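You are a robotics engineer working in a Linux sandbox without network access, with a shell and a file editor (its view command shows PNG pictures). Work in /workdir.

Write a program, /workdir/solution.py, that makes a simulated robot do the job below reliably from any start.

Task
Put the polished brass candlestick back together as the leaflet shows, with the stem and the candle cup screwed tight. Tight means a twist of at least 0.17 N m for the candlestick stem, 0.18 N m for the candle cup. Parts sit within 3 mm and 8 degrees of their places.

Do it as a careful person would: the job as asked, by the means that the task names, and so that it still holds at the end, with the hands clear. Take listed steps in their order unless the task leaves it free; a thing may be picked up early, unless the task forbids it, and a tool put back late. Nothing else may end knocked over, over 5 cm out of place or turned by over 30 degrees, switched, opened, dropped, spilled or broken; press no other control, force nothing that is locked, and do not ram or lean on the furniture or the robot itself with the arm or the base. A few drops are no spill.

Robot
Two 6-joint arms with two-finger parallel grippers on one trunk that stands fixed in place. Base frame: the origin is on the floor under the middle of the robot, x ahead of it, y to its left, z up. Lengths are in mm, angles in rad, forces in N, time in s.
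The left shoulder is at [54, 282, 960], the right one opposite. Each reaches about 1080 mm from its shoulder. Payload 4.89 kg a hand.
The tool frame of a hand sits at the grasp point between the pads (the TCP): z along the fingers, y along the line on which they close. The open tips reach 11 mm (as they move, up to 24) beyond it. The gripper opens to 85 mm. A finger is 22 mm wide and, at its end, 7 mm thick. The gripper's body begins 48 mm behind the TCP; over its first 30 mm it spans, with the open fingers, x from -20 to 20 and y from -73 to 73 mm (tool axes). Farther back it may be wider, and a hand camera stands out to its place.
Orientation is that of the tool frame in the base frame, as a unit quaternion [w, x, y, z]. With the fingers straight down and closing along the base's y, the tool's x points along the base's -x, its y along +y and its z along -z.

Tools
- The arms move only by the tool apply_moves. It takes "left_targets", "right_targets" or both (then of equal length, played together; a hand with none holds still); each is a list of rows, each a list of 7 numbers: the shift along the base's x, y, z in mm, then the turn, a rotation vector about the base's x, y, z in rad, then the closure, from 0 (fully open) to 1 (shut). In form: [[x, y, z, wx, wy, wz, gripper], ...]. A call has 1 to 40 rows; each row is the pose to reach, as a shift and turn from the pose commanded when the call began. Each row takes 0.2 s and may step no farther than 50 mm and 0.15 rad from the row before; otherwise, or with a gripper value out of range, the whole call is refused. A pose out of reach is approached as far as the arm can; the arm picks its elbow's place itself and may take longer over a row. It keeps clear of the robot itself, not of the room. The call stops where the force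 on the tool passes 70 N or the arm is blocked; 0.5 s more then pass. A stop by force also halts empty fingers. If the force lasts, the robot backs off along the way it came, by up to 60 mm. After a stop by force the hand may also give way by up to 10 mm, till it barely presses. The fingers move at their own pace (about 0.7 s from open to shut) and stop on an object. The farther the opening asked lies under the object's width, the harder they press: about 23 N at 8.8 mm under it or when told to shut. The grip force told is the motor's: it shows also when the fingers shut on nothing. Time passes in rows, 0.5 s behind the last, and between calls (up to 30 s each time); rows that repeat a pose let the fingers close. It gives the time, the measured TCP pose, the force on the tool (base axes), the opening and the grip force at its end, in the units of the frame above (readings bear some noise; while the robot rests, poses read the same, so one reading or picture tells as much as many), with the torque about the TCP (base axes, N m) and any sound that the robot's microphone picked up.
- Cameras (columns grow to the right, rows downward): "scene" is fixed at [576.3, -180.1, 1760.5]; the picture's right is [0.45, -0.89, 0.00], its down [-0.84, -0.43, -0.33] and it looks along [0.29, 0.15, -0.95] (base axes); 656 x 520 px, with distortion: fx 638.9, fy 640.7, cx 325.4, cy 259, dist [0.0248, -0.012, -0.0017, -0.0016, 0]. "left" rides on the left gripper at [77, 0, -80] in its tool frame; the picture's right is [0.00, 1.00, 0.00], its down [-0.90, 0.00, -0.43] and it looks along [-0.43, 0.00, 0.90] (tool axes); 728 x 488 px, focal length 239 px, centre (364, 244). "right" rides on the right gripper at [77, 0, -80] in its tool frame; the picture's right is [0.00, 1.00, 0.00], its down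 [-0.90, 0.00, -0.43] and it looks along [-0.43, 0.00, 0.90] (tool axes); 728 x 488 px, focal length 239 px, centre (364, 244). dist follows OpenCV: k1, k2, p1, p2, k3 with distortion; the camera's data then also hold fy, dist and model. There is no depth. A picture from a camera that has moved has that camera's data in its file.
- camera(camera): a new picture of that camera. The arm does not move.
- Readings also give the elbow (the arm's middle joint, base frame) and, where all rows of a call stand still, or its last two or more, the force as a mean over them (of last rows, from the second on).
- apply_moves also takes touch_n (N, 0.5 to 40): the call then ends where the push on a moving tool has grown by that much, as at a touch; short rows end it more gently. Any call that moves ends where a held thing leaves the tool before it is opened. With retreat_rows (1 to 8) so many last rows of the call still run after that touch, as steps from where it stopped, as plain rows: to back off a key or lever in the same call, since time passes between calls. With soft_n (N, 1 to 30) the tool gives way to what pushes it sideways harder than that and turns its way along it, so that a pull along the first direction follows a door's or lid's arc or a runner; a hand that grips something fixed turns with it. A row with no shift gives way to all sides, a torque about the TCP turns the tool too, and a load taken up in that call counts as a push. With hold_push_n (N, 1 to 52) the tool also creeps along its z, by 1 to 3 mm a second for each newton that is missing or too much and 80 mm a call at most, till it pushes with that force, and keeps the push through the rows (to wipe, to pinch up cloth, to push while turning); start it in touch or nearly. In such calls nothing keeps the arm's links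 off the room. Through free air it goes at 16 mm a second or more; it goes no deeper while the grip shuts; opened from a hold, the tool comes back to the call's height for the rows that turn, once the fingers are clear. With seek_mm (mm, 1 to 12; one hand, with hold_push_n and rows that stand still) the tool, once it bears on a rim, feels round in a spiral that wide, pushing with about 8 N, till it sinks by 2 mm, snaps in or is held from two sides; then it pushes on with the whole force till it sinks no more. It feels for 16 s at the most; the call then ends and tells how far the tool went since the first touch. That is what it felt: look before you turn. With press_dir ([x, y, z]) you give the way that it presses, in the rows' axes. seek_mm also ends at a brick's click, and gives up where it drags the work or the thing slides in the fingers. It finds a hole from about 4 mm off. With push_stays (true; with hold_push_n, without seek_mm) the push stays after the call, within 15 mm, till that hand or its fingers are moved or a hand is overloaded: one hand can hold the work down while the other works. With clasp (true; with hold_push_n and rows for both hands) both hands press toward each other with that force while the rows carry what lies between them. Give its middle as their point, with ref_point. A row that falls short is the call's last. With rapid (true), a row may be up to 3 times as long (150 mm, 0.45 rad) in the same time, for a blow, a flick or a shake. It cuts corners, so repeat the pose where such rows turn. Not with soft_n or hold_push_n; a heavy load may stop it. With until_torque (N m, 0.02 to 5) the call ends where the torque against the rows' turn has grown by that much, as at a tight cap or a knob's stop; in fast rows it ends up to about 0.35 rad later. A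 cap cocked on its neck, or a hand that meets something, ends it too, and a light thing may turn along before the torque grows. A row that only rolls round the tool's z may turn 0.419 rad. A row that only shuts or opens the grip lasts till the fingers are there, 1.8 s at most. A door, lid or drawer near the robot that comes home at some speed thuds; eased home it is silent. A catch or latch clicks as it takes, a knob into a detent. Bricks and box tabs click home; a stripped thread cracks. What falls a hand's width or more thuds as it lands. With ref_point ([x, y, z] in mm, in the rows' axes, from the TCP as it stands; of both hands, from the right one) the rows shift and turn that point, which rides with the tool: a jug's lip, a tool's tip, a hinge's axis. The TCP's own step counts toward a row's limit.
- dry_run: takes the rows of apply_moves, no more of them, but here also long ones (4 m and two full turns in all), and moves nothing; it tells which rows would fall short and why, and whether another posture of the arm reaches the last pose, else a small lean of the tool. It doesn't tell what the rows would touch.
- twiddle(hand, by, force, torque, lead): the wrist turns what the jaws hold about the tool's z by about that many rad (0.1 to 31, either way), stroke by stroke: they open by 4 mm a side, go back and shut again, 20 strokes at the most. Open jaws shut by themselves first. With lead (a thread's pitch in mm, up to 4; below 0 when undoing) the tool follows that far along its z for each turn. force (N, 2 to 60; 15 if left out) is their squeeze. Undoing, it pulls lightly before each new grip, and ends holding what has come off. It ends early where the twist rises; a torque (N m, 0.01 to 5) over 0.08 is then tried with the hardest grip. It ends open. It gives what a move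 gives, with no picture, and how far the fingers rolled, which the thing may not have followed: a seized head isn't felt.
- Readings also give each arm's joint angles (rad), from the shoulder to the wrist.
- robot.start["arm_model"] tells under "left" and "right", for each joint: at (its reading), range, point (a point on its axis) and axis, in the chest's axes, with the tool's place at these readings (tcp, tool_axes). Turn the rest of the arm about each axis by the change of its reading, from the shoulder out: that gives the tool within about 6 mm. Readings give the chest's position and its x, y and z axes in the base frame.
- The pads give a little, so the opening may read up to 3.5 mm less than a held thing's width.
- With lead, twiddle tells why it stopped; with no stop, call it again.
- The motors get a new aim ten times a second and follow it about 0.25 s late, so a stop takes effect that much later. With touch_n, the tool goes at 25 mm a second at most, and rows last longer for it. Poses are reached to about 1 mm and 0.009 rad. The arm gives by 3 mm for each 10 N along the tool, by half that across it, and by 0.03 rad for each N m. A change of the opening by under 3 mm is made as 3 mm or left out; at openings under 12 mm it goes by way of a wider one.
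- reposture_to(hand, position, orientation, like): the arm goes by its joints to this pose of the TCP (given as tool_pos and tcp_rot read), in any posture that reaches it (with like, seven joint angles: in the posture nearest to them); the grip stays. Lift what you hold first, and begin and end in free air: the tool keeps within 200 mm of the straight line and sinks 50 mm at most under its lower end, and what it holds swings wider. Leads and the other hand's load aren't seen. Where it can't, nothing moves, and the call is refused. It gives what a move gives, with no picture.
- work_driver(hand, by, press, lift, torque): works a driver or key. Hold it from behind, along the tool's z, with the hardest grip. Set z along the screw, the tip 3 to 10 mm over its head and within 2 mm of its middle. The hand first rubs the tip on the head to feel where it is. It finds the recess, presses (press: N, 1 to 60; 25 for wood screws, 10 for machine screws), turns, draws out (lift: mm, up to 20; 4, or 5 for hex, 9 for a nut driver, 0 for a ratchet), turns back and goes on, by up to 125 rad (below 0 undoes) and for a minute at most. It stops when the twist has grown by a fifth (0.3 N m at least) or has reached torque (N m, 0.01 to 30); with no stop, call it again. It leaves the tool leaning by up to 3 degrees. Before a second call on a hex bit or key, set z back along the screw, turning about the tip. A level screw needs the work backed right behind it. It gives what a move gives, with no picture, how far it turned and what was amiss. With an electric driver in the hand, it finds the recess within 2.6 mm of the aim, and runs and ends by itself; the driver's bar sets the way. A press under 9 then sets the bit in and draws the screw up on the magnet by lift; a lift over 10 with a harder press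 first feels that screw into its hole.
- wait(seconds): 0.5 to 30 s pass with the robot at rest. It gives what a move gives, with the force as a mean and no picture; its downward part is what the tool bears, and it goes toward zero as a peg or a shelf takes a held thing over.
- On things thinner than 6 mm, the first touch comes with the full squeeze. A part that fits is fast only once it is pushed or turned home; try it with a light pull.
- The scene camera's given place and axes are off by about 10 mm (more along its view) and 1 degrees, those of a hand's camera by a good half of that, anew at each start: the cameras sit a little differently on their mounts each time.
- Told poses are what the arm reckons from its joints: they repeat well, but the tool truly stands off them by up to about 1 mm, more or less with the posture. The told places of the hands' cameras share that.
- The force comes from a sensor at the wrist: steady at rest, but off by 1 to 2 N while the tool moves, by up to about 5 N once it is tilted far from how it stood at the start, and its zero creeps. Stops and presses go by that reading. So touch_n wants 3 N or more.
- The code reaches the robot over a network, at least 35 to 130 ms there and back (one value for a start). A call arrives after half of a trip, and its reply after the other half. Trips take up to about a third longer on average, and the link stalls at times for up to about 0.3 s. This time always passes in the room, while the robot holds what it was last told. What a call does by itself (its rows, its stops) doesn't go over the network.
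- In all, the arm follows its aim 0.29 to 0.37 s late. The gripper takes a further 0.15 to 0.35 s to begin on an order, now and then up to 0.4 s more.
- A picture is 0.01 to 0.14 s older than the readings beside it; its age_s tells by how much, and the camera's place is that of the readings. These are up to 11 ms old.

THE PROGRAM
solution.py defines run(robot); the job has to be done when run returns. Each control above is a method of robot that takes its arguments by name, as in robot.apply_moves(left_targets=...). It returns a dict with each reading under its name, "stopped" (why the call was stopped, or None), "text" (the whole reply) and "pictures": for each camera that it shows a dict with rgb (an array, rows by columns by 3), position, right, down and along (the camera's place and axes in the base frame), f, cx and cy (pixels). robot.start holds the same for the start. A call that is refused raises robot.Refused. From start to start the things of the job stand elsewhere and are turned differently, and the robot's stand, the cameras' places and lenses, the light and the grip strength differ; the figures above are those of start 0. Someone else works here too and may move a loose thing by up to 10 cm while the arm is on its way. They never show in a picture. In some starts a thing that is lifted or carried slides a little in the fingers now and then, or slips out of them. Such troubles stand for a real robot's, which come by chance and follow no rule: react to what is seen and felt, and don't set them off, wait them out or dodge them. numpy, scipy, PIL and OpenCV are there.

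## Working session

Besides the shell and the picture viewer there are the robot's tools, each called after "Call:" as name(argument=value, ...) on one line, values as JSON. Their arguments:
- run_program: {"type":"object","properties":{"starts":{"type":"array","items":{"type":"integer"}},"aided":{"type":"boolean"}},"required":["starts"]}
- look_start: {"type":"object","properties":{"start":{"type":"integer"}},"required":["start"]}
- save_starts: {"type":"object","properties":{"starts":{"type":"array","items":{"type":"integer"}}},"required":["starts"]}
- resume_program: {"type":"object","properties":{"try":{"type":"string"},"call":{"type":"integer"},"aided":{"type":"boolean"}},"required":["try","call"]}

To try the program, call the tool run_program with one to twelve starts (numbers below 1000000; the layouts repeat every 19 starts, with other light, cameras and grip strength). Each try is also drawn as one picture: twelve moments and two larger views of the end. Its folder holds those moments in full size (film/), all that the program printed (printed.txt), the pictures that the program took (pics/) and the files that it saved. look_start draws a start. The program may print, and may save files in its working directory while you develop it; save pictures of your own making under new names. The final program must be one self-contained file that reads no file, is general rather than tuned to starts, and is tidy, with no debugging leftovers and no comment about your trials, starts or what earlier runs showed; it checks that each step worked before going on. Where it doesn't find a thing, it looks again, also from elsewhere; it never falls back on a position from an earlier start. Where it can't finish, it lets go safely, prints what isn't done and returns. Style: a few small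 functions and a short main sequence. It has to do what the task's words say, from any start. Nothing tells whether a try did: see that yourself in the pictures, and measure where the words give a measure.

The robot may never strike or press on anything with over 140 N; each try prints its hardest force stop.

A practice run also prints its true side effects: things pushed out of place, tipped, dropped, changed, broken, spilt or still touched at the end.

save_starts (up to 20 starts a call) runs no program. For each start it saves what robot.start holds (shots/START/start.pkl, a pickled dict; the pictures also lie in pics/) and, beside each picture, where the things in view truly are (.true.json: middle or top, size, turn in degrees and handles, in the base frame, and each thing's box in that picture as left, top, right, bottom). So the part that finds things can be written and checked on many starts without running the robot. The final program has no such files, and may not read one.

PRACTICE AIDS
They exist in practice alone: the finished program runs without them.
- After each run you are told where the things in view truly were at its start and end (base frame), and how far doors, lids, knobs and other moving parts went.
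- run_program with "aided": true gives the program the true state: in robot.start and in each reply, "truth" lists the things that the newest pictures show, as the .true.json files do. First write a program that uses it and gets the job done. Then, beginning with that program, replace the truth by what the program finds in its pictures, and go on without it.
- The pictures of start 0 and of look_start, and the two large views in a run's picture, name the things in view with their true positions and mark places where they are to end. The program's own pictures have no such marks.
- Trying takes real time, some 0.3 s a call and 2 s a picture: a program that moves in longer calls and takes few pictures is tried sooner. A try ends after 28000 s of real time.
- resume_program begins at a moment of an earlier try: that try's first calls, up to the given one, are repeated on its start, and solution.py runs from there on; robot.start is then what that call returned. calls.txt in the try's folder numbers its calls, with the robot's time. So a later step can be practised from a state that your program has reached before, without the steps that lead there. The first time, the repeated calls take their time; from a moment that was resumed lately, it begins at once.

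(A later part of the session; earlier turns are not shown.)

```bash
cd /workdir && cat runs/014_start4/dbg.txt | cut -c1-170 | head -150
```

```text
 16  find foot [0.71 0.31 0.71 0.15 0.24] <808.2 -98.5 739.7 y0 t0.0> 0.71 ERR[-0.8 1.5 -0.3] t0 y35
 16  find screen [0.66 0.26 0.24 0.23 0.13] <856.6 -444.6 747.3 y-4 t4.2> 0.63 ERR[-0.5 0.6 -0.7] t4 y-4
 16  find stem [0.74 0.26 0.34 0.29 0.3] <890.6 215.2 748.0 y0 t0.0> 0.74 ERR[-0.4 1.2 -0.0] t0 y5
 16  find pan [0.65 0.46 0.18 0.16 0.28] <722.8 148.1 747.7 y0 t0.0> 0.65 ERR[-0.2 1.1 0.2] t0 y253
 16  find candle [0.75 0.2 0.35 0.39 0.19] <900.1 105.6 748.2 y0 t0.0> 0.75 ERR[-0.9 0.6 0.6] t0 y5
 16  find cup [0.41 0.73 0.39 0.4 0.37] <862.3 -537.1 747.4 y0 t0.0> 0.74 ERR[-0.8 0.9 -0.6] t0 y115
 16  find collar [0.68 0.48 0.39 0.28 0.16] <946.5 47.8 748.1 y0 t0.0> 0.67 ERR[-1.5 1.8 0.1] t0 y101
 16  find bracket [0.7 0.3 0.35 0.3 0.3] <764.1 -379.5 747.4 y-93 t0.0> 0.69 ERR[0.0 0.7 -0.6] t0 y267
 16 foot goal [808 -98.5] [756 -68]
 16 plan foot right 6.51 7.40 31.40 <808.2 -98.5 808.8 y30 t0.0>
 18  look foot <808.1 -99.6 740.5 y0 t0.0> 0.62 0.62 ERR[-0.9 0.4 0.5] t0 y35
 20  look foot <808.1 -99.7 740.7 y0 t0.0> 0.65 0.65 ERR[-0.9 0.3 0.7] t0 y35
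 23  width 7.50 [0.8, -0.4, -0.7]
 26 plan collar right 43.78 45 69 <944.3 44.0 774.4 y60 t30.0>
 29  look collar <946.9 46.0 748.3 y-0 t0.9> 0.58 0.58 ERR[-1.2 -0.1 0.3] t0 y101
 31  look collar <947.0 45.6 748.3 y0 t0.3> 0.58 0.56 ERR[-1.0 -0.4 0.3] t0 y101
 34  at grip [-0.08 -0.36 -0.76 0.02 -0.02 -0.02] [-0.6, -1.5, -0.4]
 35  width 45.60 [-0.1, -1.3, -0.1]
 42   stack <759.5 -66.1 739.4 y0 t0.0> 0.67 ERR[-0.5 0.9 -0.6] t0 y33
 42   load collar <756.5 -67.3 846.4 y-30 t0.8> 0.61 [0.46 0.37 -0.13 0.4 0.41 0.43] ERR[-0.5 0.7 -0.6] t0 y71
 45   stack <759.7 -66.8 739.4 y0 t0.0> 0.65 ERR[-0.3 0.2 -0.6] t0 y33
 45   load collar <759.8 -66.9 816.3 y-30 t0.2> 0.61 [-0.07 0.2 -0.23 0.27 0.18 -0.62] ERR[-0.2 -0.9 -0.7] t1 y71
 46   at entry [-0.2 -0.26 -0.28 0.01 -0.15 0.43]
 47    stop right stopped in row 16 (right hand): the force on the tool changed by as much as was asked; the [755 -69.2 807] [-0.3, -0.8, 1.2]
 47   rest [-0.37 0.05 0.42 0.29 -0.16 0.12] [-0.3, -0.8, 1.2]
 54   stack <759.7 -66.6 739.2 y0 t0.0> 0.72 ERR[-0.3 0.4 -0.8] t0 y33
 54   seen collar <759.3 -65.9 779.5 y0 t1.4> 0.59 [-0.35 0.97 0.09 1.37 -0.27 0.01] ERR[-0.7 1.0 -0.5] t0 y72
 54 plan stem left 4.26 23 47 <890.6 215.2 812.8 y-30 t0.0>
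 57  look stem <890.9 214.9 748.1 y-0 t0.3> 0.68 0.68 ERR[0.0 0.6 0.1] t0 y5
 59  look stem <891.0 214.8 748.4 y-0 t0.3> 0.68 0.66 ERR[0.1 0.6 0.4] t0 y5
 62  width 23.10 [-1.0, -0.5, 0.0]
 69   stack <759.4 -66.5 739.8 y0 t0.0> 0.65 ERR[-0.6 0.5 -0.2] t0 y33
 69   load stem <759.8 -67.0 845.1 y-1 t0.2> 0.61 [0.61 -0.56 -1.15 0.02 -0.21 -0.45] ERR[-0.3 -0.2 -0.9] t0 y5
 72   stack <759.5 -66.4 739.8 y0 t0.0> 0.66 ERR[-0.5 0.6 -0.2] t0 y33
 72   load stem <760.0 -66.1 817.0 y-0 t0.2> 0.60 [0.03 -0.19 0.03 -0.15 -0.02 -0.03] ERR[-0.2 -0.2 -1.0] t0 y5
 73   at entry [0.14 0.06 0.48 0.09 -0.24 -0.35]
 74    stop left stopped in row 8 (left hand): the force on the tool changed by as much as was asked; the c [759 -66.6 862] [-0.3, -1.5, 0.5]
 74   rest [0.49 -0.29 4.62 0.24 -0.31 -0.15] [-0.3, -1.5, 0.5]
 81   stack <759.6 -66.3 739.0 y0 t0.0> 0.69 ERR[-0.4 0.7 -1.0] t0 y33
 81   seen stem <759.8 -66.4 796.2 y0 t0.2> 0.67 [0.3 0.04 4.44 0.06 -0.14 0] ERR[-0.3 0.6 -0.8] t0 y5
 85   twiddle  <759.8 -66.8 857.8 y-108 t0.5> [0.6, 0.6, 0.1] 34.80
 86   twiddle the twist at the wrist rose to the torque asked for <759.4 -66.7 855.8 y12 t0.8> [0.4, -0.3, -0.6] 35.10
 92   stack <759.6 -66.2 739.2 y0 t0.0> 0.69 ERR[-0.4 0.8 -0.8] t0 y31
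 92   seen stem <760.0 -66.6 791.4 y0 t0.5> 0.66 [0.47 -0.34 0.44 -0.38 -0.32 0] ERR[-0.2 0.7 -0.6] t0 y0
 92 plan bracket right 15.22 7.40 31.40 <762.7 -405.4 774.0 y-93 t0.0>
 95  look bracket <764.6 -380.0 747.3 y-93 t0.3> 0.54 0.54 ERR[0.6 0.3 -0.6] t0 y267
 97  look bracket <764.6 -380.3 747.3 y-93 t0.1> 0.61 0.64 ERR[0.5 -0.1 -0.6] t0 y267
100  at grip [0.03 -0.17 0.1 0.04 0.46 -0.02] [-0.1, -0.4, -0.7]
101  width 8.10 [0.4, -0.9, -0.8]
107   stack <759.4 -66.2 739.8 y0 t0.0> 0.66 ERR[-0.6 0.8 -0.2] t0 y31
107   load bracket <759.8 -66.2 937.6 y3 t0.6> 0.66 [-0.05 0.45 -0.66 0.45 0.42 -1.09] ERR[0.8 -0.1 -1.6] t0 y4
110   stack <759.5 -66.4 739.8 y0 t0.0> 0.65 ERR[-0.5 0.6 -0.2] t0 y31
110   load bracket <759.3 -65.8 908.8 y4 t0.3> 0.65 [-0.13 -0.07 0.39 0.12 0.33 0.15] ERR[0.2 -0.5 -1.2] t1 y5
111   at entry [0.13 0.59 -0.25 -0.02 -0.04 -0.2]
112   rest [0.26 -0.64 -0.64 0.01 0.26 0.31] [0.6, -0.3, 3.9]
118   stack <759.8 -66.4 739.0 y0 t0.0> 0.69 ERR[-0.2 0.6 -1.0] t0 y31
118   seen bracket <759.1 -66.5 867.7 y5 t7.0> 0.69 [-0.33 -0.11 0.92 0.55 6.91 1.05] ERR[0.2 0.2 -0.7] t7 y6
118 plan pan left 5.60 57 81 <722.8 148.1 769.1 y-30 t0.0>
121  look pan <723.4 147.4 748.1 y0 t1.1> 0.69 0.69 ERR[0.3 0.5 0.6] t0 y253
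123  look pan <723.1 147.3 748.5 y0 t1.2> 0.70 0.70 ERR[0.0 0.4 1.0] t0 y253
126  at grip [0.42 -0.07 0.1 -0.44 0.08 0.13] [-0.2, -0.4, -0.2]
127  width 57.60 [-0.1, -0.4, 0.0]
133   stack <759.3 -66.4 739.4 y0 t0.0> 0.65 ERR[-0.7 0.6 -0.6] t0 y31
133   load pan <758.7 -66.0 936.6 y1 t0.7> 0.60 [-0.25 0.08 -0.63 0.86 0.66 0.44] ERR[-1.2 -0.0 -0.9] t1 y253
136   stack <759.5 -66.3 739.5 y0 t0.0> 0.64 ERR[-0.5 0.7 -0.5] t0 y31
136   load pan <759.6 -66.7 909.0 y0 t0.9> 0.63 [-0.23 0.01 0.06 -0.08 0.68 0.08] ERR[-0.3 0.3 -0.5] t1 y252
137   at entry [0.05 -0.69 0.34 0.05 0.01 -0.16]
138    stop left stopped in row 12 (left hand): the force on the tool changed by as much as was asked; the  [759 -66.1 903] [0.3, -0.8, 0.7]
138   rest [0.15 -0.11 0.06 -0.05 -0.01 0.16] [0.3, -0.8, 0.7]
144   stack <759.7 -66.0 739.0 y0 t0.0> 0.68 ERR[-0.3 1.0 -1.0] t0 y31
144   seen pan <760.3 -65.7 879.9 y0 t1.9> 0.71 [0.83 0.59 -0.63 0.72 1.79 -0] ERR[-0.5 1.2 -1.6] t0 y252
144 plan cup right 13.60 30 54 <862.3 -538.0 785.6 y90 t5.0>
147  look cup <862.5 -538.5 747.5 y0 t0.5> 0.68 0.68 ERR[-0.5 -0.3 -0.5] t0 y115
149  look cup <862.4 -538.7 747.7 y0 t1.1> 0.70 0.68 ERR[-0.6 -0.4 -0.3] t0 y115
152  width 30.30 [0.1, -0.8, -0.2]
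158   stack <759.8 -66.5 739.2 y0 t0.0> 0.65 ERR[-0.3 0.5 -0.8] t0 y31
158   load cup <759.2 -65.5 937.8 y-59 t0.1> 0.64 [-0.58 -0.63 -0.05 -0.02 0.02 0.94] ERR[-0.8 -0.4 -0.2] t1 y55
161   stack <759.7 -66.6 739.2 y0 t0.0> 0.65 ERR[-0.3 0.4 -0.8] t0 y31
161   load cup <760.4 -66.5 907.6 y-59 t0.9> 0.65 [0.92 0.55 -0.53 -0.37 -0.84 0.72] ERR[0.2 -0.4 -0.4] t1 y54
162   at entry [-1.04 0.5 0.02 -0.27 0.19 -0.09]
163    stop right stopped in row 6 (right hand): the force on the tool changed by as much as was asked; the  [759 -67.5 928] [0.4, -0.6, -0.1]
163   rest [-0.33 -0.23 5.27 -0.06 0.2 -0.02] [0.4, -0.6, -0.1]
169   stack <759.7 -66.2 739.2 y0 t0.0> 0.68 ERR[-0.3 0.8 -0.8] t0 y31
169   seen cup <759.4 -66.5 889.1 y0 t0.4> 0.68 [-0.35 0.19 5 -0.39 0.14 0] ERR[-0.6 0.7 -0.9] t0 y53
173   twiddle  <759.6 -67.5 924.9 y-108 t0.8> [0.8, -0.6, -0.5] 45.60
174   twiddle the twist at the wrist rose to the torque asked for <760.1 -66.6 923.3 y45 t1.0> [0.3, -0.3, -0.7] 45.90
179   stack <759.8 -66.2 739.2 y0 t0.0> 0.68 ERR[-0.2 0.8 -0.8] t0 y31
179   seen cup <759.6 -66.1 884.0 y0 t0.2> 0.68 [-0.09 0.12 -0.27 -0.24 0.01 0] ERR[-0.4 1.0 -1.0] t0 y32
179 plan candle left 6.45 20 44 <900.1 105.6 813.1 y-30 t0.0>
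182  look candle <900.5 105.2 748.6 y-0 t0.4> 0.79 0.79 ERR[-0.5 -0.0 0.9] t0 y5
184  look candle <899.5 105.6 748.9 y-0 t0.6> 0.85 0.81 ERR[-1.2 0.2 1.2] t0 y5
187  width 19.50 [0.2, -0.8, -0.1]
193   stack <759.3 -66.2 739.3 y0 t0.0> 0.66 ERR[-0.7 0.8 -0.7] t0 y31
193   load candle <760.0 -66.7 961.2 y0 t0.1> 0.78 [0.66 -0.91 -1.71 -0.14 0.2 0.28] ERR[0.1 0.2 -0.5] t0 y5
196   stack <759.5 -66.4 739.4 y0 t0.0> 0.65 ERR[-0.5 0.6 -0.6] t0 y31
196   load candle <760.0 -66.4 933.1 y1 t0.6> 0.79 [0.16 -0.19 -0.41 -0.08 -0.43 0.4] ERR[0.6 -0.2 -0.6] t1 y5
197   at entry [0.36 0.11 -0.39 0.2 -0.19 0.29]
198   rest [0.18 -0.29 0.09 0.15 -0.26 0.21] [0.0, -0.4, 4.5]
204   stack <759.7 -66.1 739.2 y0 t0.0> 0.68 ERR[-0.3 0.9 -0.8] t0 y31
204   seen candle <759.7 -66.2 899.1 y0 t0.2> 0.51 [0.21 0.11 0.72 0.23 0.02 0] ERR[-0.3 -0.4 -0.5] t0 y4
204   bracket <759.5 -61.5 866.4 y-9 t0.1> 0.64 ERR[0.1 2.4 -0.6] t0 y-2
204 plan screen right 10.64 3 27 <849.0 -444.3 850.1 y86 t4.2>
207  look screen <857.2 -444.4 747.2 y-4 t4.3> 0.72 0.72 ERR[0.9 0.6 -0.8] t4 y-4
209  look screen <857.4 -444.0 747.1 y-4 t4.5> 0.72 0.69 ERR[1.0 0.8 -0.9] t4 y-4
212  width 2.70 [-0.8, -0.5, -0.5]
218   stack <759.7 -66.4 739.0 y0 t0.0> 0.68 ERR[-0.3 0.6 -1.0] t0 y31
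218   load screen <804.6 -70.5 935.4 y-9 t0.5> 0.67 [0.93 -2.5 -0.28 -0.49 -0.67 0.27] ERR[0.4 -1.1 -1.5] t1 y-9
221   stack <759.7 -66.3 738.9 y0 t0.0> 0.66 ERR[-0.3 0.7 -1.1] t0 y31
221   load screen <804.3 -68.1 905.0 y-9 t0.6> 0.64 [-1.28 1.5 0.08 0.14 0.77 -0.12] ERR[-0.2 0.2 -1.9] t1 y-9
222   at entry [0.02 0.02 0.23 -0.2 -0.06 0.26]
223    stop right stopped in row 6 (right hand): the force on the tool changed by as much as was asked; the  [805 -68.4 992] [1.0, 0.1, 1.3]
223   rest [0.08 0.38 18.9 0.2 0.06 -0.26] [1.0, 0.1, 1.3]
226   stack <759.7 -66.3 738.8 y0 t0.0> 0.67 ERR[-0.3 0.7 -1.2] t0 y31
226   load screen <805.0 -69.4 914.7 y-9 t0.3> 0.65 [0.43 -0.54 0.33 -0.38 -0.22 0.16] ERR[-0.1 -0.1 -1.2] t0 y-9
229   stack <759.8 -66.3 738.7 y0 t0.0> 0.66 ERR[-0.2 0.7 -1.3] t0 y31
229   load screen <804.7 -68.9 905.1 y-9 t0.3> 0.64 [-0.44 0.11 -0.2 0.32 0.27 -0.24] ERR[-0.0 -0.0 -1.8] t0 y-9
230   at entry [0.41 -0.02 -0.32 -0.22 -0.18 -0.14]
231    stop right stopped in row 6 (right hand): the force on the tool changed by as much as was asked; the  [805 -68.2 992] [0.6, 0.0, 0.0]
231   rest [0.02 0.16 18.7 0.14 0.1 0.14] [0.6, 0.0, 0.0]
234   stack <759.7 -66.3 738.8 y0 t0.0> 0.67 ERR[-0.3 0.7 -1.2] t0 y31
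234   load screen <805.2 -69.0 914.7 y-9 t0.2> 0.65 [0.58 -0.44 -0.1 -0.02 -0.28 -0.13] ERR[0.2 -0.2 -2.2] t0 y-9
237   stack <759.7 -66.3 738.9 y0 t0.0> 0.67 ERR[-0.3 0.7 -1.1] t0 y31
237   load screen <804.9 -69.0 905.5 y-9 t0.4> 0.64 [-0.28 0.6 0.21 0.02 0.05 0.19] ERR[0.0 0.4 -1.3] t0 y-9
238   at entry [-0.38 0.08 0.19 -0.04 0.37 0.12]
239    stop right stopped in row 6 (right hand): the force on the tool changed by as much as was asked; the  [805 -68.2 992] [0.8, 0.6, 0.7]
239   rest [0.28 0.12 18.8 0.04 -0.37 -0.12] [0.8, 0.6, 0.7]
242   stack <759.7 -66.3 738.8 y0 t0.0> 0.67 ERR[-0.3 0.7 -1.2] t0 y31
242   load screen <807.1 -70.5 914.6 y-9 t1.4> 0.66 [1.93 -1.67 0.07 -0.32 -0.97 0.02] ERR[0.8 -1.2 -1.3] t0 y-9
245   stack <759.7 -66.4 738.7 y0 t0.0> 0.66 ERR[-0.3 0.6 -1.3] t0 y31
245   load screen <804.4 -68.3 905.0 y-9 t0.5> 0.64 [-0.19 0.3 -0.05 0.09 0.04 -0.02] ERR[0.9 -1.5 -1.9] t2 y-9
246   at entry [0.22 0.58 -0.23 0.16 -0.08 0.03]
247    stop right stopped in row 6 (right hand): the force on the tool changed by as much as was asked; the  [805 -67.7 993] [0.3, 0.0, 0.5]
247   rest [-0.02 -0.58 19.9 -0.16 0.08 -0.03] [0.3, 0.0, 0.5]
248 TROUBLE the screen does not go on
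255    stop right stopped in row 13 (right hand): the force on the tool changed by as much as was asked; the [849 -443 868] [0.3, -0.4, 0.2]
263   stack <759.7 -66.2 739.1 y0 t0.0> 0.69 ERR[-0.3 0.8 -0.9] t0 y31
263   seen screen <801.5 -68.8 874.8 y-3 t4.4> 0.19 [-3.39 0.18 4.96 -0.82 4.26 6.07] ERR[59.6 467.3 180.8] t91 y116
285  find foot [0.64 0.13 0.3 0.29 0.14] <759.3 -65.8 739.6 y0 t0.0> 0.64 ERR[-0.7 1.2 -0.4] t0 y31
285  find screen [0.24 0.14 0.13 0.14 0.24] <1047.1 -311.9 740.0 y-104 t0.0> 0.24 ERR[301.1 223.1 46.1] t91 y116
285  find screen [0.67 0.3 0.31 0.31 0.24] <721.6 -484.3 748.9 y-64 t90.0> 0.66 ERR[0.0 0.1 -1.1] t91 y116
285 TROUBLE no grip fits the screen where it is
305  find foot [0.65 0.14 0.25 0.65 0.13] <759.2 -65.9 739.9 y0 t0.0> 0.65 ERR[-0.8 1.1 -0.1] t0 y31
305  find screen [0.22 0.13 0.17 0.23 0.14] <1026.3 -318.3 748.0 y135 t0.0> 0.23 ERR[280.3 216.7 54.1] t91 y116
305  find screen [0.67 0.3 0.31 0.28 0.23] <721.7 -484.1 748.9 y-64 t90.0> 0.66 ERR[0.0 0.3 -1.1] t91 y116
305 TROUBLE no grip fits the screen where it is
325  find foot [0.65 0.14 0.29 0.3 0.15] <759.3 -65.9 740.0 y0 t0.0> 0.65 ERR[-0.7 1.1 -0.0] t0 y31
325  find screen [0.24 0.14 0.13 0.22 0.14] <1042.5 -320.0 740.7 y-101 t8.6> 0.21 ERR[300.7 222.2 46.2] t91 y116
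325  find screen [0.67 0.3 0.31 0.29 0.23] <721.8 -484.2 748.7 y-64 t90.0> 0.66 ERR[0.1 0.2 -1.3] t91 y116
325 TROUBLE no grip fits the screen where it is
345  find foot [0.65 0.14 0.65 0.65 0.14] <759.1 -65.8 740.0 y0 t0.0> 0.65 ERR[-0.9 1.2 0.0] t0 y31
```

View /workdir/runs/014_start9/film.png

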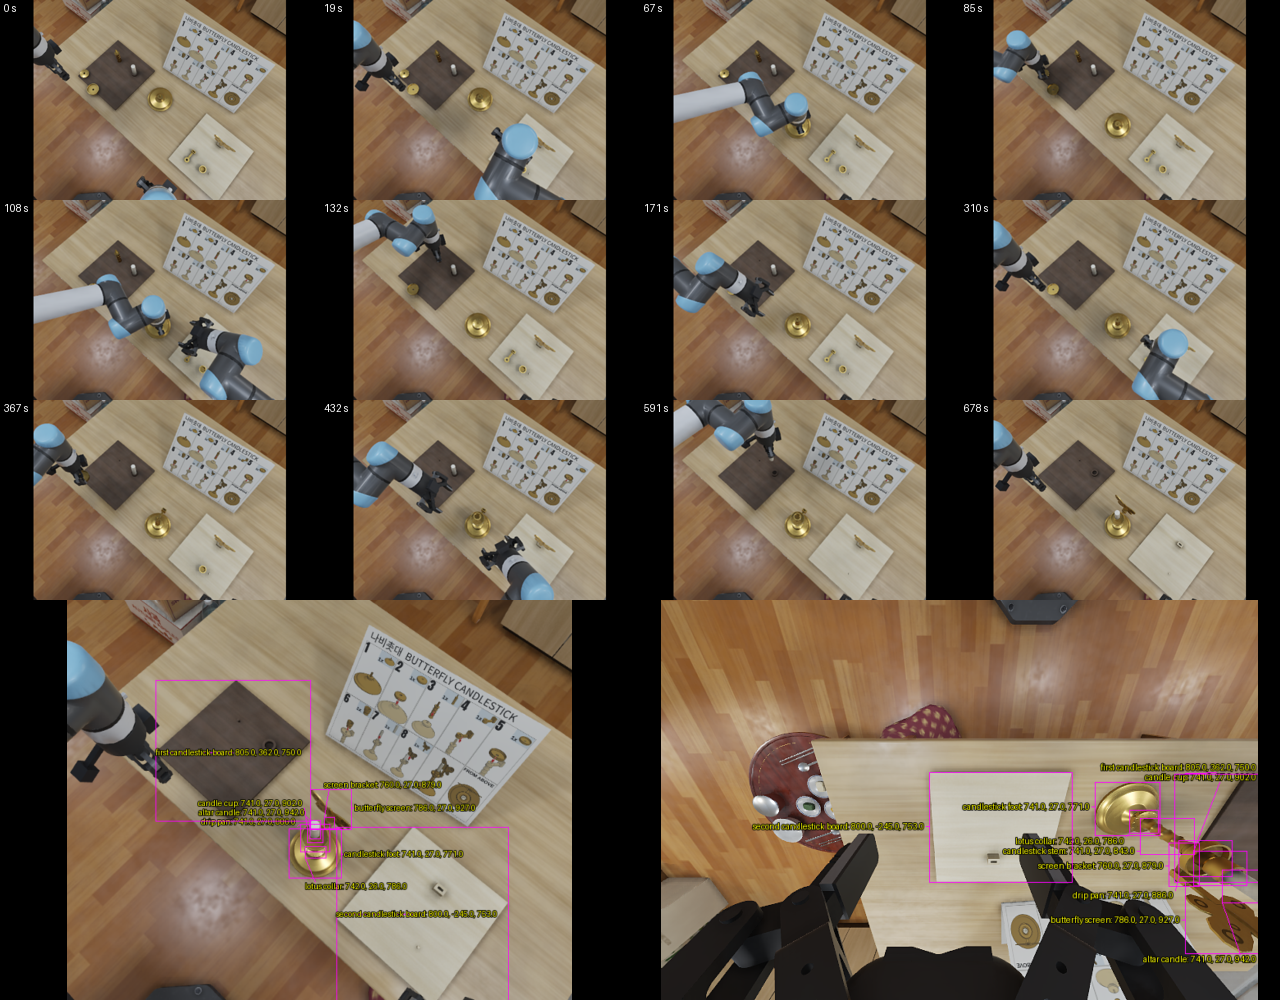

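```bash
cd /workdir && for s in 0 3 9 10 15 17; do echo "== $s"; grep -E "bracket <|  rest|TROUBLE|seen screen|seen bracket|load screen" runs/014_start$s/dbg.txt | cut -c1-150 | grep -vE "rest \[[^ ]+ [^ ]+ -?[0-5]\.?[0-9]* " | head -24; done; grep -E "ERR" runs/013_start13/dbg.txt | grep -E "bracket|screen" | cut -c1-150
```

```text
== 0
 96  look bracket <855.0 -314.9 746.9 y176 t0.4> 0.69 0.69 ERR[0.3 -0.4 -0.9] t0 y176
 98  look bracket <855.3 -315.0 747.2 y176 t0.3> 0.71 0.71 ERR[0.4 -0.4 -0.9] t0 y176
103 TROUBLE the right hand stopped in row 5 (right hand): the held thing left the tool; the commanded pose is now the measured one
116   seen bracket <769.0 -54.5 875.3 y3 t3.8> 0.21 [0.58 0.49 9.41 -0.27 -3.77 -0.95] ERR[-48.1 262.6 128.6] t0 y183
140  look bracket <855.8 -315.5 747.0 y-177 t0.5> 0.67 0.67 ERR[-0.0 -0.4 -1.0] t0 y183
142  look bracket <855.9 -315.5 747.2 y-177 t0.5> 0.71 0.71 ERR[0.0 -0.4 -0.9] t0 y183
153   load bracket <767.4 -54.1 938.8 y10 t7.4> 0.56 [-0.48 0.7 0.5 2.51 6.68 5.64] ERR[0.3 -0.2 -0.6] t7 y12
156   load bracket <769.6 -54.5 908.9 y6 t1.5> 0.65 [0.24 -0.5 0.09 -1.12 -0.77 1.89] ERR[1.1 -0.3 0.2] t1 y6
164   seen bracket <767.2 -54.9 867.7 y5 t8.1> 0.71 [-1.01 -0.36 0.81 1.36 7.95 1.05] ERR[0.5 -0.4 -1.1] t8 y5
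250   bracket <768.1 -51.4 865.8 y-6 t0.2> 0.65 ERR[0.9 1.6 -1.2] t0 y-1
250 TROUBLE the candle has not gone down
260   bracket <767.8 -51.8 865.6 y-5 t0.3> 0.66 ERR[0.6 1.4 -1.4] t0 y-1
274   load screen <816.1 -55.9 935.0 y174 t0.4> 0.68 [2.36 0.36 0.66 0.18 -0.47 -0.27] ERR[0.8 0.3 -0.8] t0 y-6
277   load screen <814.3 -56.1 906.0 y174 t0.3> 0.67 [-0.48 -0.07 0.32 0.59 0.13 -0.04] ERR[0.2 -0.4 0.1] t0 y-6
279   rest [-0.31 0.06 19.1 0.11 0.35 0.24] [1.1, 0.2, -0.4]
282   load screen <813.4 -56.0 915.4 y175 t0.6> 0.67 [0.69 0.05 -0.14 -0.29 -0.22 0.13] ERR[0.7 -0.5 -0.4] t1 y-5
285   load screen <813.1 -55.9 905.8 y174 t0.1> 0.67 [-0.25 0.19 -0.07 0.21 0.03 -0.03] ERR[1.0 0.1 -0.0] t0 y-6
290   load screen <813.6 -55.8 915.4 y174 t0.6> 0.67 [-0.21 -0.32 -0.02 -0.06 0.16 -0.08] ERR[1.1 -0.5 -0.4] t1 y-6
293   load screen <813.0 -56.3 905.8 y175 t0.5> 0.67 [0.02 0.02 0.47 0.05 0.02 -0.07] ERR[1.1 -0.9 -0.0] t1 y-5
302   seen screen <813.3 -55.8 870.4 y-5 t0.0> 0.68 [-0.19 0.11 -0.32 0.29 -0.21 0.51] ERR[0.3 0.2 -0.5] t0 y-5
== 3
 95  look bracket <839.0 -335.0 747.9 y-160 t0.5> 0.67 0.67 ERR[0.4 -0.7 0.0] t0 y200
 97  look bracket <839.0 -334.9 748.1 y-160 t0.2> 0.71 0.72 ERR[0.3 -0.6 0.1] t0 y200
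107   load bracket <743.1 26.9 939.4 y4 t0.3> 0.63 [0.21 0.14 0.99 -0.14 0.53 -0.12] ERR[0.9 0.1 0.4] t0 y4
110   load bracket <742.8 26.9 908.6 y4 t0.6> 0.63 [-0.25 0.56 -0.47 0.62 -0.16 -0.32] ERR[0.6 0.0 0.6] t0 y4
118   seen bracket <742.1 26.8 867.9 y3 t6.6> 0.66 [-0.69 0.44 1.28 1.54 6.34 -0.7] ERR[0.1 0.6 -0.4] t7 y4
129 TROUBLE the left hand stopped in row 5 (left hand): the held thing left the tool; the commanded pose is now the measured one
172 TROUBLE the left hand stopped in row 5 (left hand): the held thing left the tool; the commanded pose is now the measured one
249   rest [-0.19 0.14 7.38 -0.12 0.23 0.04] [0.3, -1.3, -0.4]
290   bracket <741.9 28.6 867.1 y-3 t0.1> 0.57 ERR[0.8 1.4 0.1] t0 y0
304   load screen <787.6 26.5 936.3 y-3 t0.2> 0.63 [-0.71 -0.05 -0.09 -0.29 0.11 0.86] ERR[-0.4 -0.3 -0.6] t0 y-3
307   load screen <787.8 25.2 905.8 y-4 t0.6> 0.64 [-0.21 -0.35 0.22 0.65 0.18 -0.52] ERR[0.2 -0.3 -0.1] t1 y-4
309   rest [-0.65 0.5 17.6 -0.15 0.11 0] [0.2, 0.0, -0.9]
312   load screen <787.5 25.6 916.0 y-4 t0.6> 0.62 [-0.15 -0.46 -0.48 0.19 0.43 -0.81] ERR[0.0 -1.4 -0.8] t0 y-4
315   load screen <788.8 26.3 906.7 y-2 t0.6> 0.64 [0.25 0.18 0.42 -0.16 -0.52 0.86] ERR[0.2 -0.8 -0.1] t1 y-3
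317   rest [-0.5 -0.37 18.1 -0.12 0.03 0.14] [0.2, 0.1, -0.1]
320   load screen <787.8 25.7 916.6 y-2 t0.9> 0.62 [-0 0.14 0.16 -0.65 -0.31 0.84] ERR[-0.4 -0.4 -0.3] t0 y-4
323   load screen <787.7 25.7 905.5 y-5 t0.7> 0.64 [-0.12 -0.06 -0.17 0.59 0.53 -1.09] ERR[0.2 -0.8 -0.4] t1 y-5
325   rest [-0.28 0.21 18.8 0.14 0.08 -0.03] [-0.1, -0.7, 0.1]
328   load screen <788.1 25.6 916.4 y-2 t0.9> 0.63 [0.2 0.27 0.23 -0.48 -0.45 0.89] ERR[-0.2 -0.6 -0.5] t0 y-3
331   load screen <788.4 25.5 905.8 y-3 t0.5> 0.65 [-0.13 -0.54 0.56 -0.31 -0.03 0.04] ERR[0.0 -0.2 -0.1] t0 y-4
333   rest [-0.64 -0.04 19.4 0.09 0.14 0.17] [0.1, -0.4, 2.0]
334 TROUBLE the screen does not go on
349   seen screen <785.7 26.1 889.9 y-4 t2.5> 0.15 [-2.25 0.33 19.2 0.25 2.45 -0.67] ERR[-69.9 274.0 142.0] t5 y11
384   load screen <787.5 25.3 936.5 y-3 t0.7> 0.63 [-0.2 -0.18 0.3 -0.28 -0.32 1.06] ERR[-0.7 -0.1 -0.4] t0 y-3
== 9
 95  look bracket <710.5 -175.2 747.5 y0 t0.3> 0.62 0.62 ERR[0.3 -0.2 -0.4] t0 y0
 97  look bracket <710.1 -175.1 747.4 y0 t0.3> 0.64 0.63 ERR[0.0 -0.1 -0.7] t0 y0
107   load bracket <741.2 26.9 939.6 y4 t2.1> 0.64 [-0.31 0.27 1.57 1.34 1.57 -0.3] ERR[0.4 0.0 0.0] t0 y4
110   load bracket <742.3 27.1 909.4 y4 t0.4> 0.65 [0.15 0.02 -0.26 0.3 -0.09 -0.26] ERR[0.1 -0.7 -0.5] t2 y4
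118   seen bracket <741.4 26.7 868.5 y5 t6.8> 0.66 [-0.2 0.05 0.66 1.19 6.67 0.89] ERR[0.5 -0.8 0.1] t7 y5
204   bracket <741.8 29.0 866.9 y-3 t0.1> 0.63 ERR[1.6 0.9 -0.1] t0 y0
218   load screen <786.9 26.3 936.7 y-3 t0.6> 0.66 [-0.89 -0.28 0.56 -0.21 -0.17 -0.05] ERR[0.3 -0.3 -0.2] t0 y-3
221   load screen <787.4 27.3 906.3 y-3 t1.0> 0.66 [-0.1 0.93 -0.12 1.02 0.06 -0.08] ERR[0.4 -0.7 -0.5] t1 y-3
230   seen screen <787.1 26.9 870.6 y-3 t0.2> 0.65 [-0.56 0.63 -0.86 0.1 0.32 0.46] ERR[1.3 -0.1 -0.2] t0 y-3
== 10
 53 TROUBLE the left hand stopped in row 4 (left hand): the held thing left the tool; the commanded pose is now the measured one
125  look bracket <676.7 -417.7 748.1 y-38 t0.4> 0.72 0.72 ERR[-0.5 0.2 0.0] t0 y-38
127  look bracket <676.7 -417.7 748.4 y-38 t0.4> 0.74 0.72 ERR[-0.5 0.2 0.2] t0 y-38
137   load bracket <670.8 -31.9 937.5 y3 t0.7> 0.72 [0.4 -0.06 -0.58 -0.11 -0.36 -0.54] ERR[-0.5 0.3 -0.3] t1 y4
140   load bracket <669.4 -32.5 908.5 y4 t0.9> 0.75 [0.03 0.08 0.14 0.43 0.51 -0.33] ERR[0.3 -0.3 -0.7] t1 y5
148   seen bracket <668.7 -31.9 868.1 y6 t7.6> 0.72 [-0.78 0.4 1.47 -0.05 7.54 1.76] ERR[-0.1 0.1 -0.6] t8 y6
234   bracket <669.0 -31.8 866.2 y3 t0.2> 0.69 ERR[0.8 0.3 -0.8] t0 y5
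248   load screen <716.6 -31.3 936.2 y-177 t1.3> 0.75 [1.01 -2.08 0.75 -0.95 -0.43 -0.26] ERR[1.1 -0.1 -0.7] t0 y3
251   load screen <715.3 -28.0 905.2 y-177 t0.6> 0.68 [0.25 1.01 0.33 0.85 0.02 0.05] ERR[1.2 -0.5 -0.7] t1 y3
260   seen screen <714.4 -28.0 870.3 y3 t0.2> 0.73 [-0.8 0.78 0.04 -0.01 0.09 0.04] ERR[0.5 0.3 -0.5] t0 y3
== 15
 48   rest [0.04 0.07 21.1 -0.02 0.1 0.14] [-0.9, 0.8, 0.0]
105  look bracket <760.8 -465.8 747.9 y-144 t0.3> 0.62 0.62 ERR[-0.3 -0.4 -0.0] t0 y216
107  look bracket <761.0 -465.9 747.8 y-144 t0.1> 0.65 0.66 ERR[-0.0 -0.6 -0.2] t0 y216
111 TROUBLE the fingers did not close on the bracket
137  look bracket <761.3 -465.9 747.6 y-144 t0.6> 0.54 0.54 ERR[0.2 -0.5 -0.3] t0 y216
139  look bracket <761.2 -466.3 747.6 y-144 t1.1> 0.60 0.63 ERR[0.1 -0.6 -0.3] t0 y216
149   load bracket <734.4 -97.3 939.7 y6 t6.8> 0.55 [0.07 0.92 0.62 -2.76 6.4 2.19] ERR[1.3 -7.8 0.4] t5 y27
152   load bracket <732.2 -99.3 910.0 y5 t6.9> 0.57 [-1.45 -0.5 0.77 -1.71 6.32 0.78] ERR[1.2 -7.2 -2.4] t3 y25
154   rest [-1.36 0.44 26.7 -0.21 0.15 0.16] [-2.7, -1.6, -1.6]
157   load bracket <733.4 -98.5 920.7 y4 t0.5> 0.60 [-0.17 -0.22 0.48 0.42 -0.52 0.09] ERR[1.1 -8.1 -1.2] t9 y24
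160   load bracket <733.6 -98.0 909.2 y4 t1.0> 0.57 [-0.05 0.37 -0.55 0.55 0.2 0.39] ERR[1.4 -6.8 -1.8] t9 y23
162   rest [0.07 0.06 28.1 -0.26 0.14 -0.24] [-0.3, -1.0, -0.2]
165   load bracket <733.4 -98.5 920.0 y4 t0.4> 0.60 [0.22 -0.23 0.5 -0.1 0.12 0.56] ERR[1.2 -7.0 -1.1] t9 y23
168   load bracket <733.4 -98.1 908.8 y4 t0.7> 0.57 [-0.23 0.19 -0.2 0.46 0.52 -0.38] ERR[1.2 -6.8 -2.3] t9 y23
170   rest [0.16 0.12 28.6 0.35 -0.12 -0.01] [0.4, -0.7, -0.5]
173   load bracket <733.0 -98.3 919.2 y4 t0.2> 0.59 [0.06 -0.08 0.16 0.13 -0.1 0.01] ERR[0.9 -7.9 -1.8] t9 y23
176   load bracket <733.5 -97.8 909.3 y4 t0.5> 0.56 [-0.06 0.19 -0.34 -0.38 0.72 0.07] ERR[1.4 -7.3 -1.8] t10 y23
178   rest [0.14 -0.45 28.3 -0.08 0.04 0.08] [-0.1, -0.9, 0.2]
179 TROUBLE the bracket does not go on
197   seen bracket <733.8 -97.9 867.5 y2 t3.4> 0.26 [0.32 0.43 0.18 -0.21 -3.42 -2.23] ERR[4.9 386.8 120.6] t0 y234
221  look bracket <759.6 -468.8 747.8 y-127 t0.3> 0.62 0.62 ERR[-0.2 -0.7 -0.1] t0 y234
223  look bracket <760.1 -468.4 747.4 y-127 t0.2> 0.64 0.63 ERR[0.1 -0.2 -0.5] t0 y234
233   load bracket <732.8 -98.4 940.1 y3 t1.6> 0.62 [-0.7 0.24 0.8 0.4 1.34 -0.87] ERR[-0.1 -0.4 -0.5] t0 y4
236   load bracket <733.9 -98.4 909.5 y4 t1.2> 0.61 [0.04 0.26 -0.48 1.15 -0.17 0.21] ERR[-0.4 -1.1 -0.3] t2 y5
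== 17
 95  look bracket <774.6 -233.5 747.6 y-65 t0.3> 0.64 0.64 ERR[-0.8 -0.5 -0.5] t0 y-65
 97  look bracket <774.6 -233.7 747.6 y-65 t0.8> 0.70 0.72 ERR[-0.8 -0.8 -0.6] t0 y-65
107   load bracket <760.1 1.8 937.6 y3 t0.7> 0.70 [0.49 0.28 -0.42 0.72 0.2 -0.52] ERR[0.9 -1.1 -1.4] t1 y4
110   load bracket <760.2 1.1 909.0 y4 t0.4> 0.71 [-0.08 0.05 0.34 -0.2 -0.24 -0.17] ERR[-0.1 -1.5 -0.9] t1 y5
118   seen bracket <759.2 1.9 867.8 y3 t7.8> 0.69 [-0.62 1.27 1.47 1.87 7.58 -0.73] ERR[0.5 -0.3 -0.9] t7 y3
204   bracket <759.9 5.2 866.1 y-8 t0.2> 0.64 ERR[0.6 1.3 -0.9] t0 y-4
218   load screen <805.0 -2.5 934.4 y-8 t0.8> 0.68 [-0.44 -1.32 -0.24 -0.81 -0.07 0.07] ERR[0.2 0.2 -1.4] t0 y-8
221   load screen <805.5 -1.2 905.0 y-9 t0.5> 0.69 [-0.1 0.35 -0.12 0.52 -0.05 -0.05] ERR[-0.5 -0.7 -1.8] t0 y-8
223   rest [-0.39 -0.11 18.6 -0.13 0.09 0.08] [-0.2, -0.8, 1.4]
226   load screen <804.9 -2.2 914.7 y-8 t0.6> 0.67 [-0.45 0.02 -0.08 -0.09 0.34 0.04] ERR[0.4 -0.9 -2.1] t0 y-8
229   load screen <805.4 -1.0 905.0 y-8 t0.7> 0.69 [0.33 0.17 0.14 0.2 -0.24 -0.04] ERR[-0.5 -0.6 -1.9] t0 y-8
231   rest [-0.15 0.43 18.7 0.28 -0.16 0.07] [-0.3, -0.4, 1.1]
234   load screen <805.5 -2.0 914.5 y-8 t0.5> 0.67 [-0.09 -0.11 -0.08 -0.21 0.17 0.03] ERR[-0.1 -0.7 -1.4] t0 y-8
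237   load screen <805.3 -1.9 905.3 y-8 t0.1> 0.69 [0.16 0.11 -0.02 -0.08 -0.14 -0.01] ERR[0.3 -0.8 -1.6] t0 y-8
239   rest [0.02 0.3 18.6 -0.02 -0.26 -0.4] [-0.7, -0.6, 1.2]
242   load screen <805.4 -1.9 914.4 y-9 t0.1> 0.67 [-0.14 -0.15 -0.1 0.29 0.05 0.02] ERR[0.4 -1.0 -1.5] t0 y-8
245   load screen <805.7 -1.5 905.2 y-8 t0.3> 0.69 [0.22 0.13 0.12 0.01 -0.1 -0.03] ERR[-0.0 -0.5 -1.7] t0 y-8
247   rest [0.03 0.31 18.7 0.28 -0.33 0.08] [-0.2, -0.5, 1.1]
248 TROUBLE the screen does not go on
263   seen screen <804.0 1.1 890.7 y-5 t3.2> 0.16 [-1.35 2.72 20.8 2.26 2.11 3.23] ERR[-33.7 308.9 142.8] t5 y1
293 TROUBLE the right hand has no free way
309   seen screen <803.8 -0.6 884.6 y-3 t2.4> 0.16 [-0.86 0.74 13.6 0.49 2.15 4.8] ERR[-33.9 310.0 136.7] t5 y0
339 TROUBLE the screen cannot be brought over its seat
355   seen screen <806.6 -2.4 878.2 y5 t1.8> 0.16 [1.82 -1.04 7.23 -1.31 -1.31 13] ERR[-34.7 309.8 130.3] t5 y0
 16  find screen [0.69 0.26 0 0.23 0] <754.9 -335.3 747.4 y-0 t4.2> 0.67 ERR[-0.2 -0.3 -0.6] t4 y0
 16  find bracket [0.68 0.39 0.19 0.3 0.28] <617.7 -301.5 748.0 y13 t0.0> 0.68 ERR[-0.9 -0.1 -0.0] t0 y13
 83  look bracket <617.7 -301.4 748.0 y13 t0.7> 0.65 0.65 ERR[-0.9 0.0 -0.1] t0 y13
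 85  look bracket <617.8 -301.6 747.9 y13 t0.9> 0.69 0.69 ERR[-0.7 -0.1 -0.3] t0 y13
 94   load bracket <744.7 -35.7 934.8 y4 t1.5> 0.65 [0.85 0.41 -4.12 0.27 -1.89 -0.2] ERR[0.2 0.6 -0.6] t2 y4
 97   load bracket <744.3 -35.4 909.0 y4 t0.8> 0.62 [-0.06 -0.05 -0.02 0.05 -0.2 -0.13] ERR[-0.1 -0.2 -0.8] t1 y4
105   seen bracket <743.0 -35.0 867.9 y5 t6.8> 0.71 [-0.43 0.37 0.28 0.01 6.79 1.08] ERR[0.1 -0.2 -0.5] t7 y5
190   bracket <743.7 -32.9 866.6 y-3 t0.3> 0.68 ERR[0.5 1.1 -0.5] t0 y0
193  look screen <756.0 -335.0 747.3 y-0 t4.6> 0.69 0.69 ERR[0.5 0.0 -0.7] t4 y0
195  look screen <756.4 -334.7 747.4 y-0 t4.9> 0.69 0.67 ERR[0.6 0.2 -0.7] t4 y0
204   load screen <789.8 -35.5 936.3 y-3 t0.9> 0.68 [-0.67 -0.42 0.96 -0.37 0.43 0.09] ERR[-0.8 1.3 -0.6] t1 y-3
207   load screen <789.2 -34.8 905.2 y-3 t0.6> 0.68 [-0.35 0.68 -0.38 1 0.09 -0.01] ERR[-0.6 -0.4 -0.7] t0 y-3
216   seen screen <789.0 -35.4 870.6 y-3 t0.5> 0.68 [-0.67 0.23 -0.18 -0.15 0.21 -0.11] ERR[0.4 -0.0 -0.2] t0 y-3
```

```bash
cd /workdir/dev && time python replay.py ../runs/014_start4 204:bracket 221:screen 2>&1 | tail; free -m
```

```text
               total        used        free      shared  buff/cache   available
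Mem:            3984         236        3851          13          40        3747
Swap:              0           0           0
real	1m59.298s
user	1m43.809s
sys	0m7.185s
```

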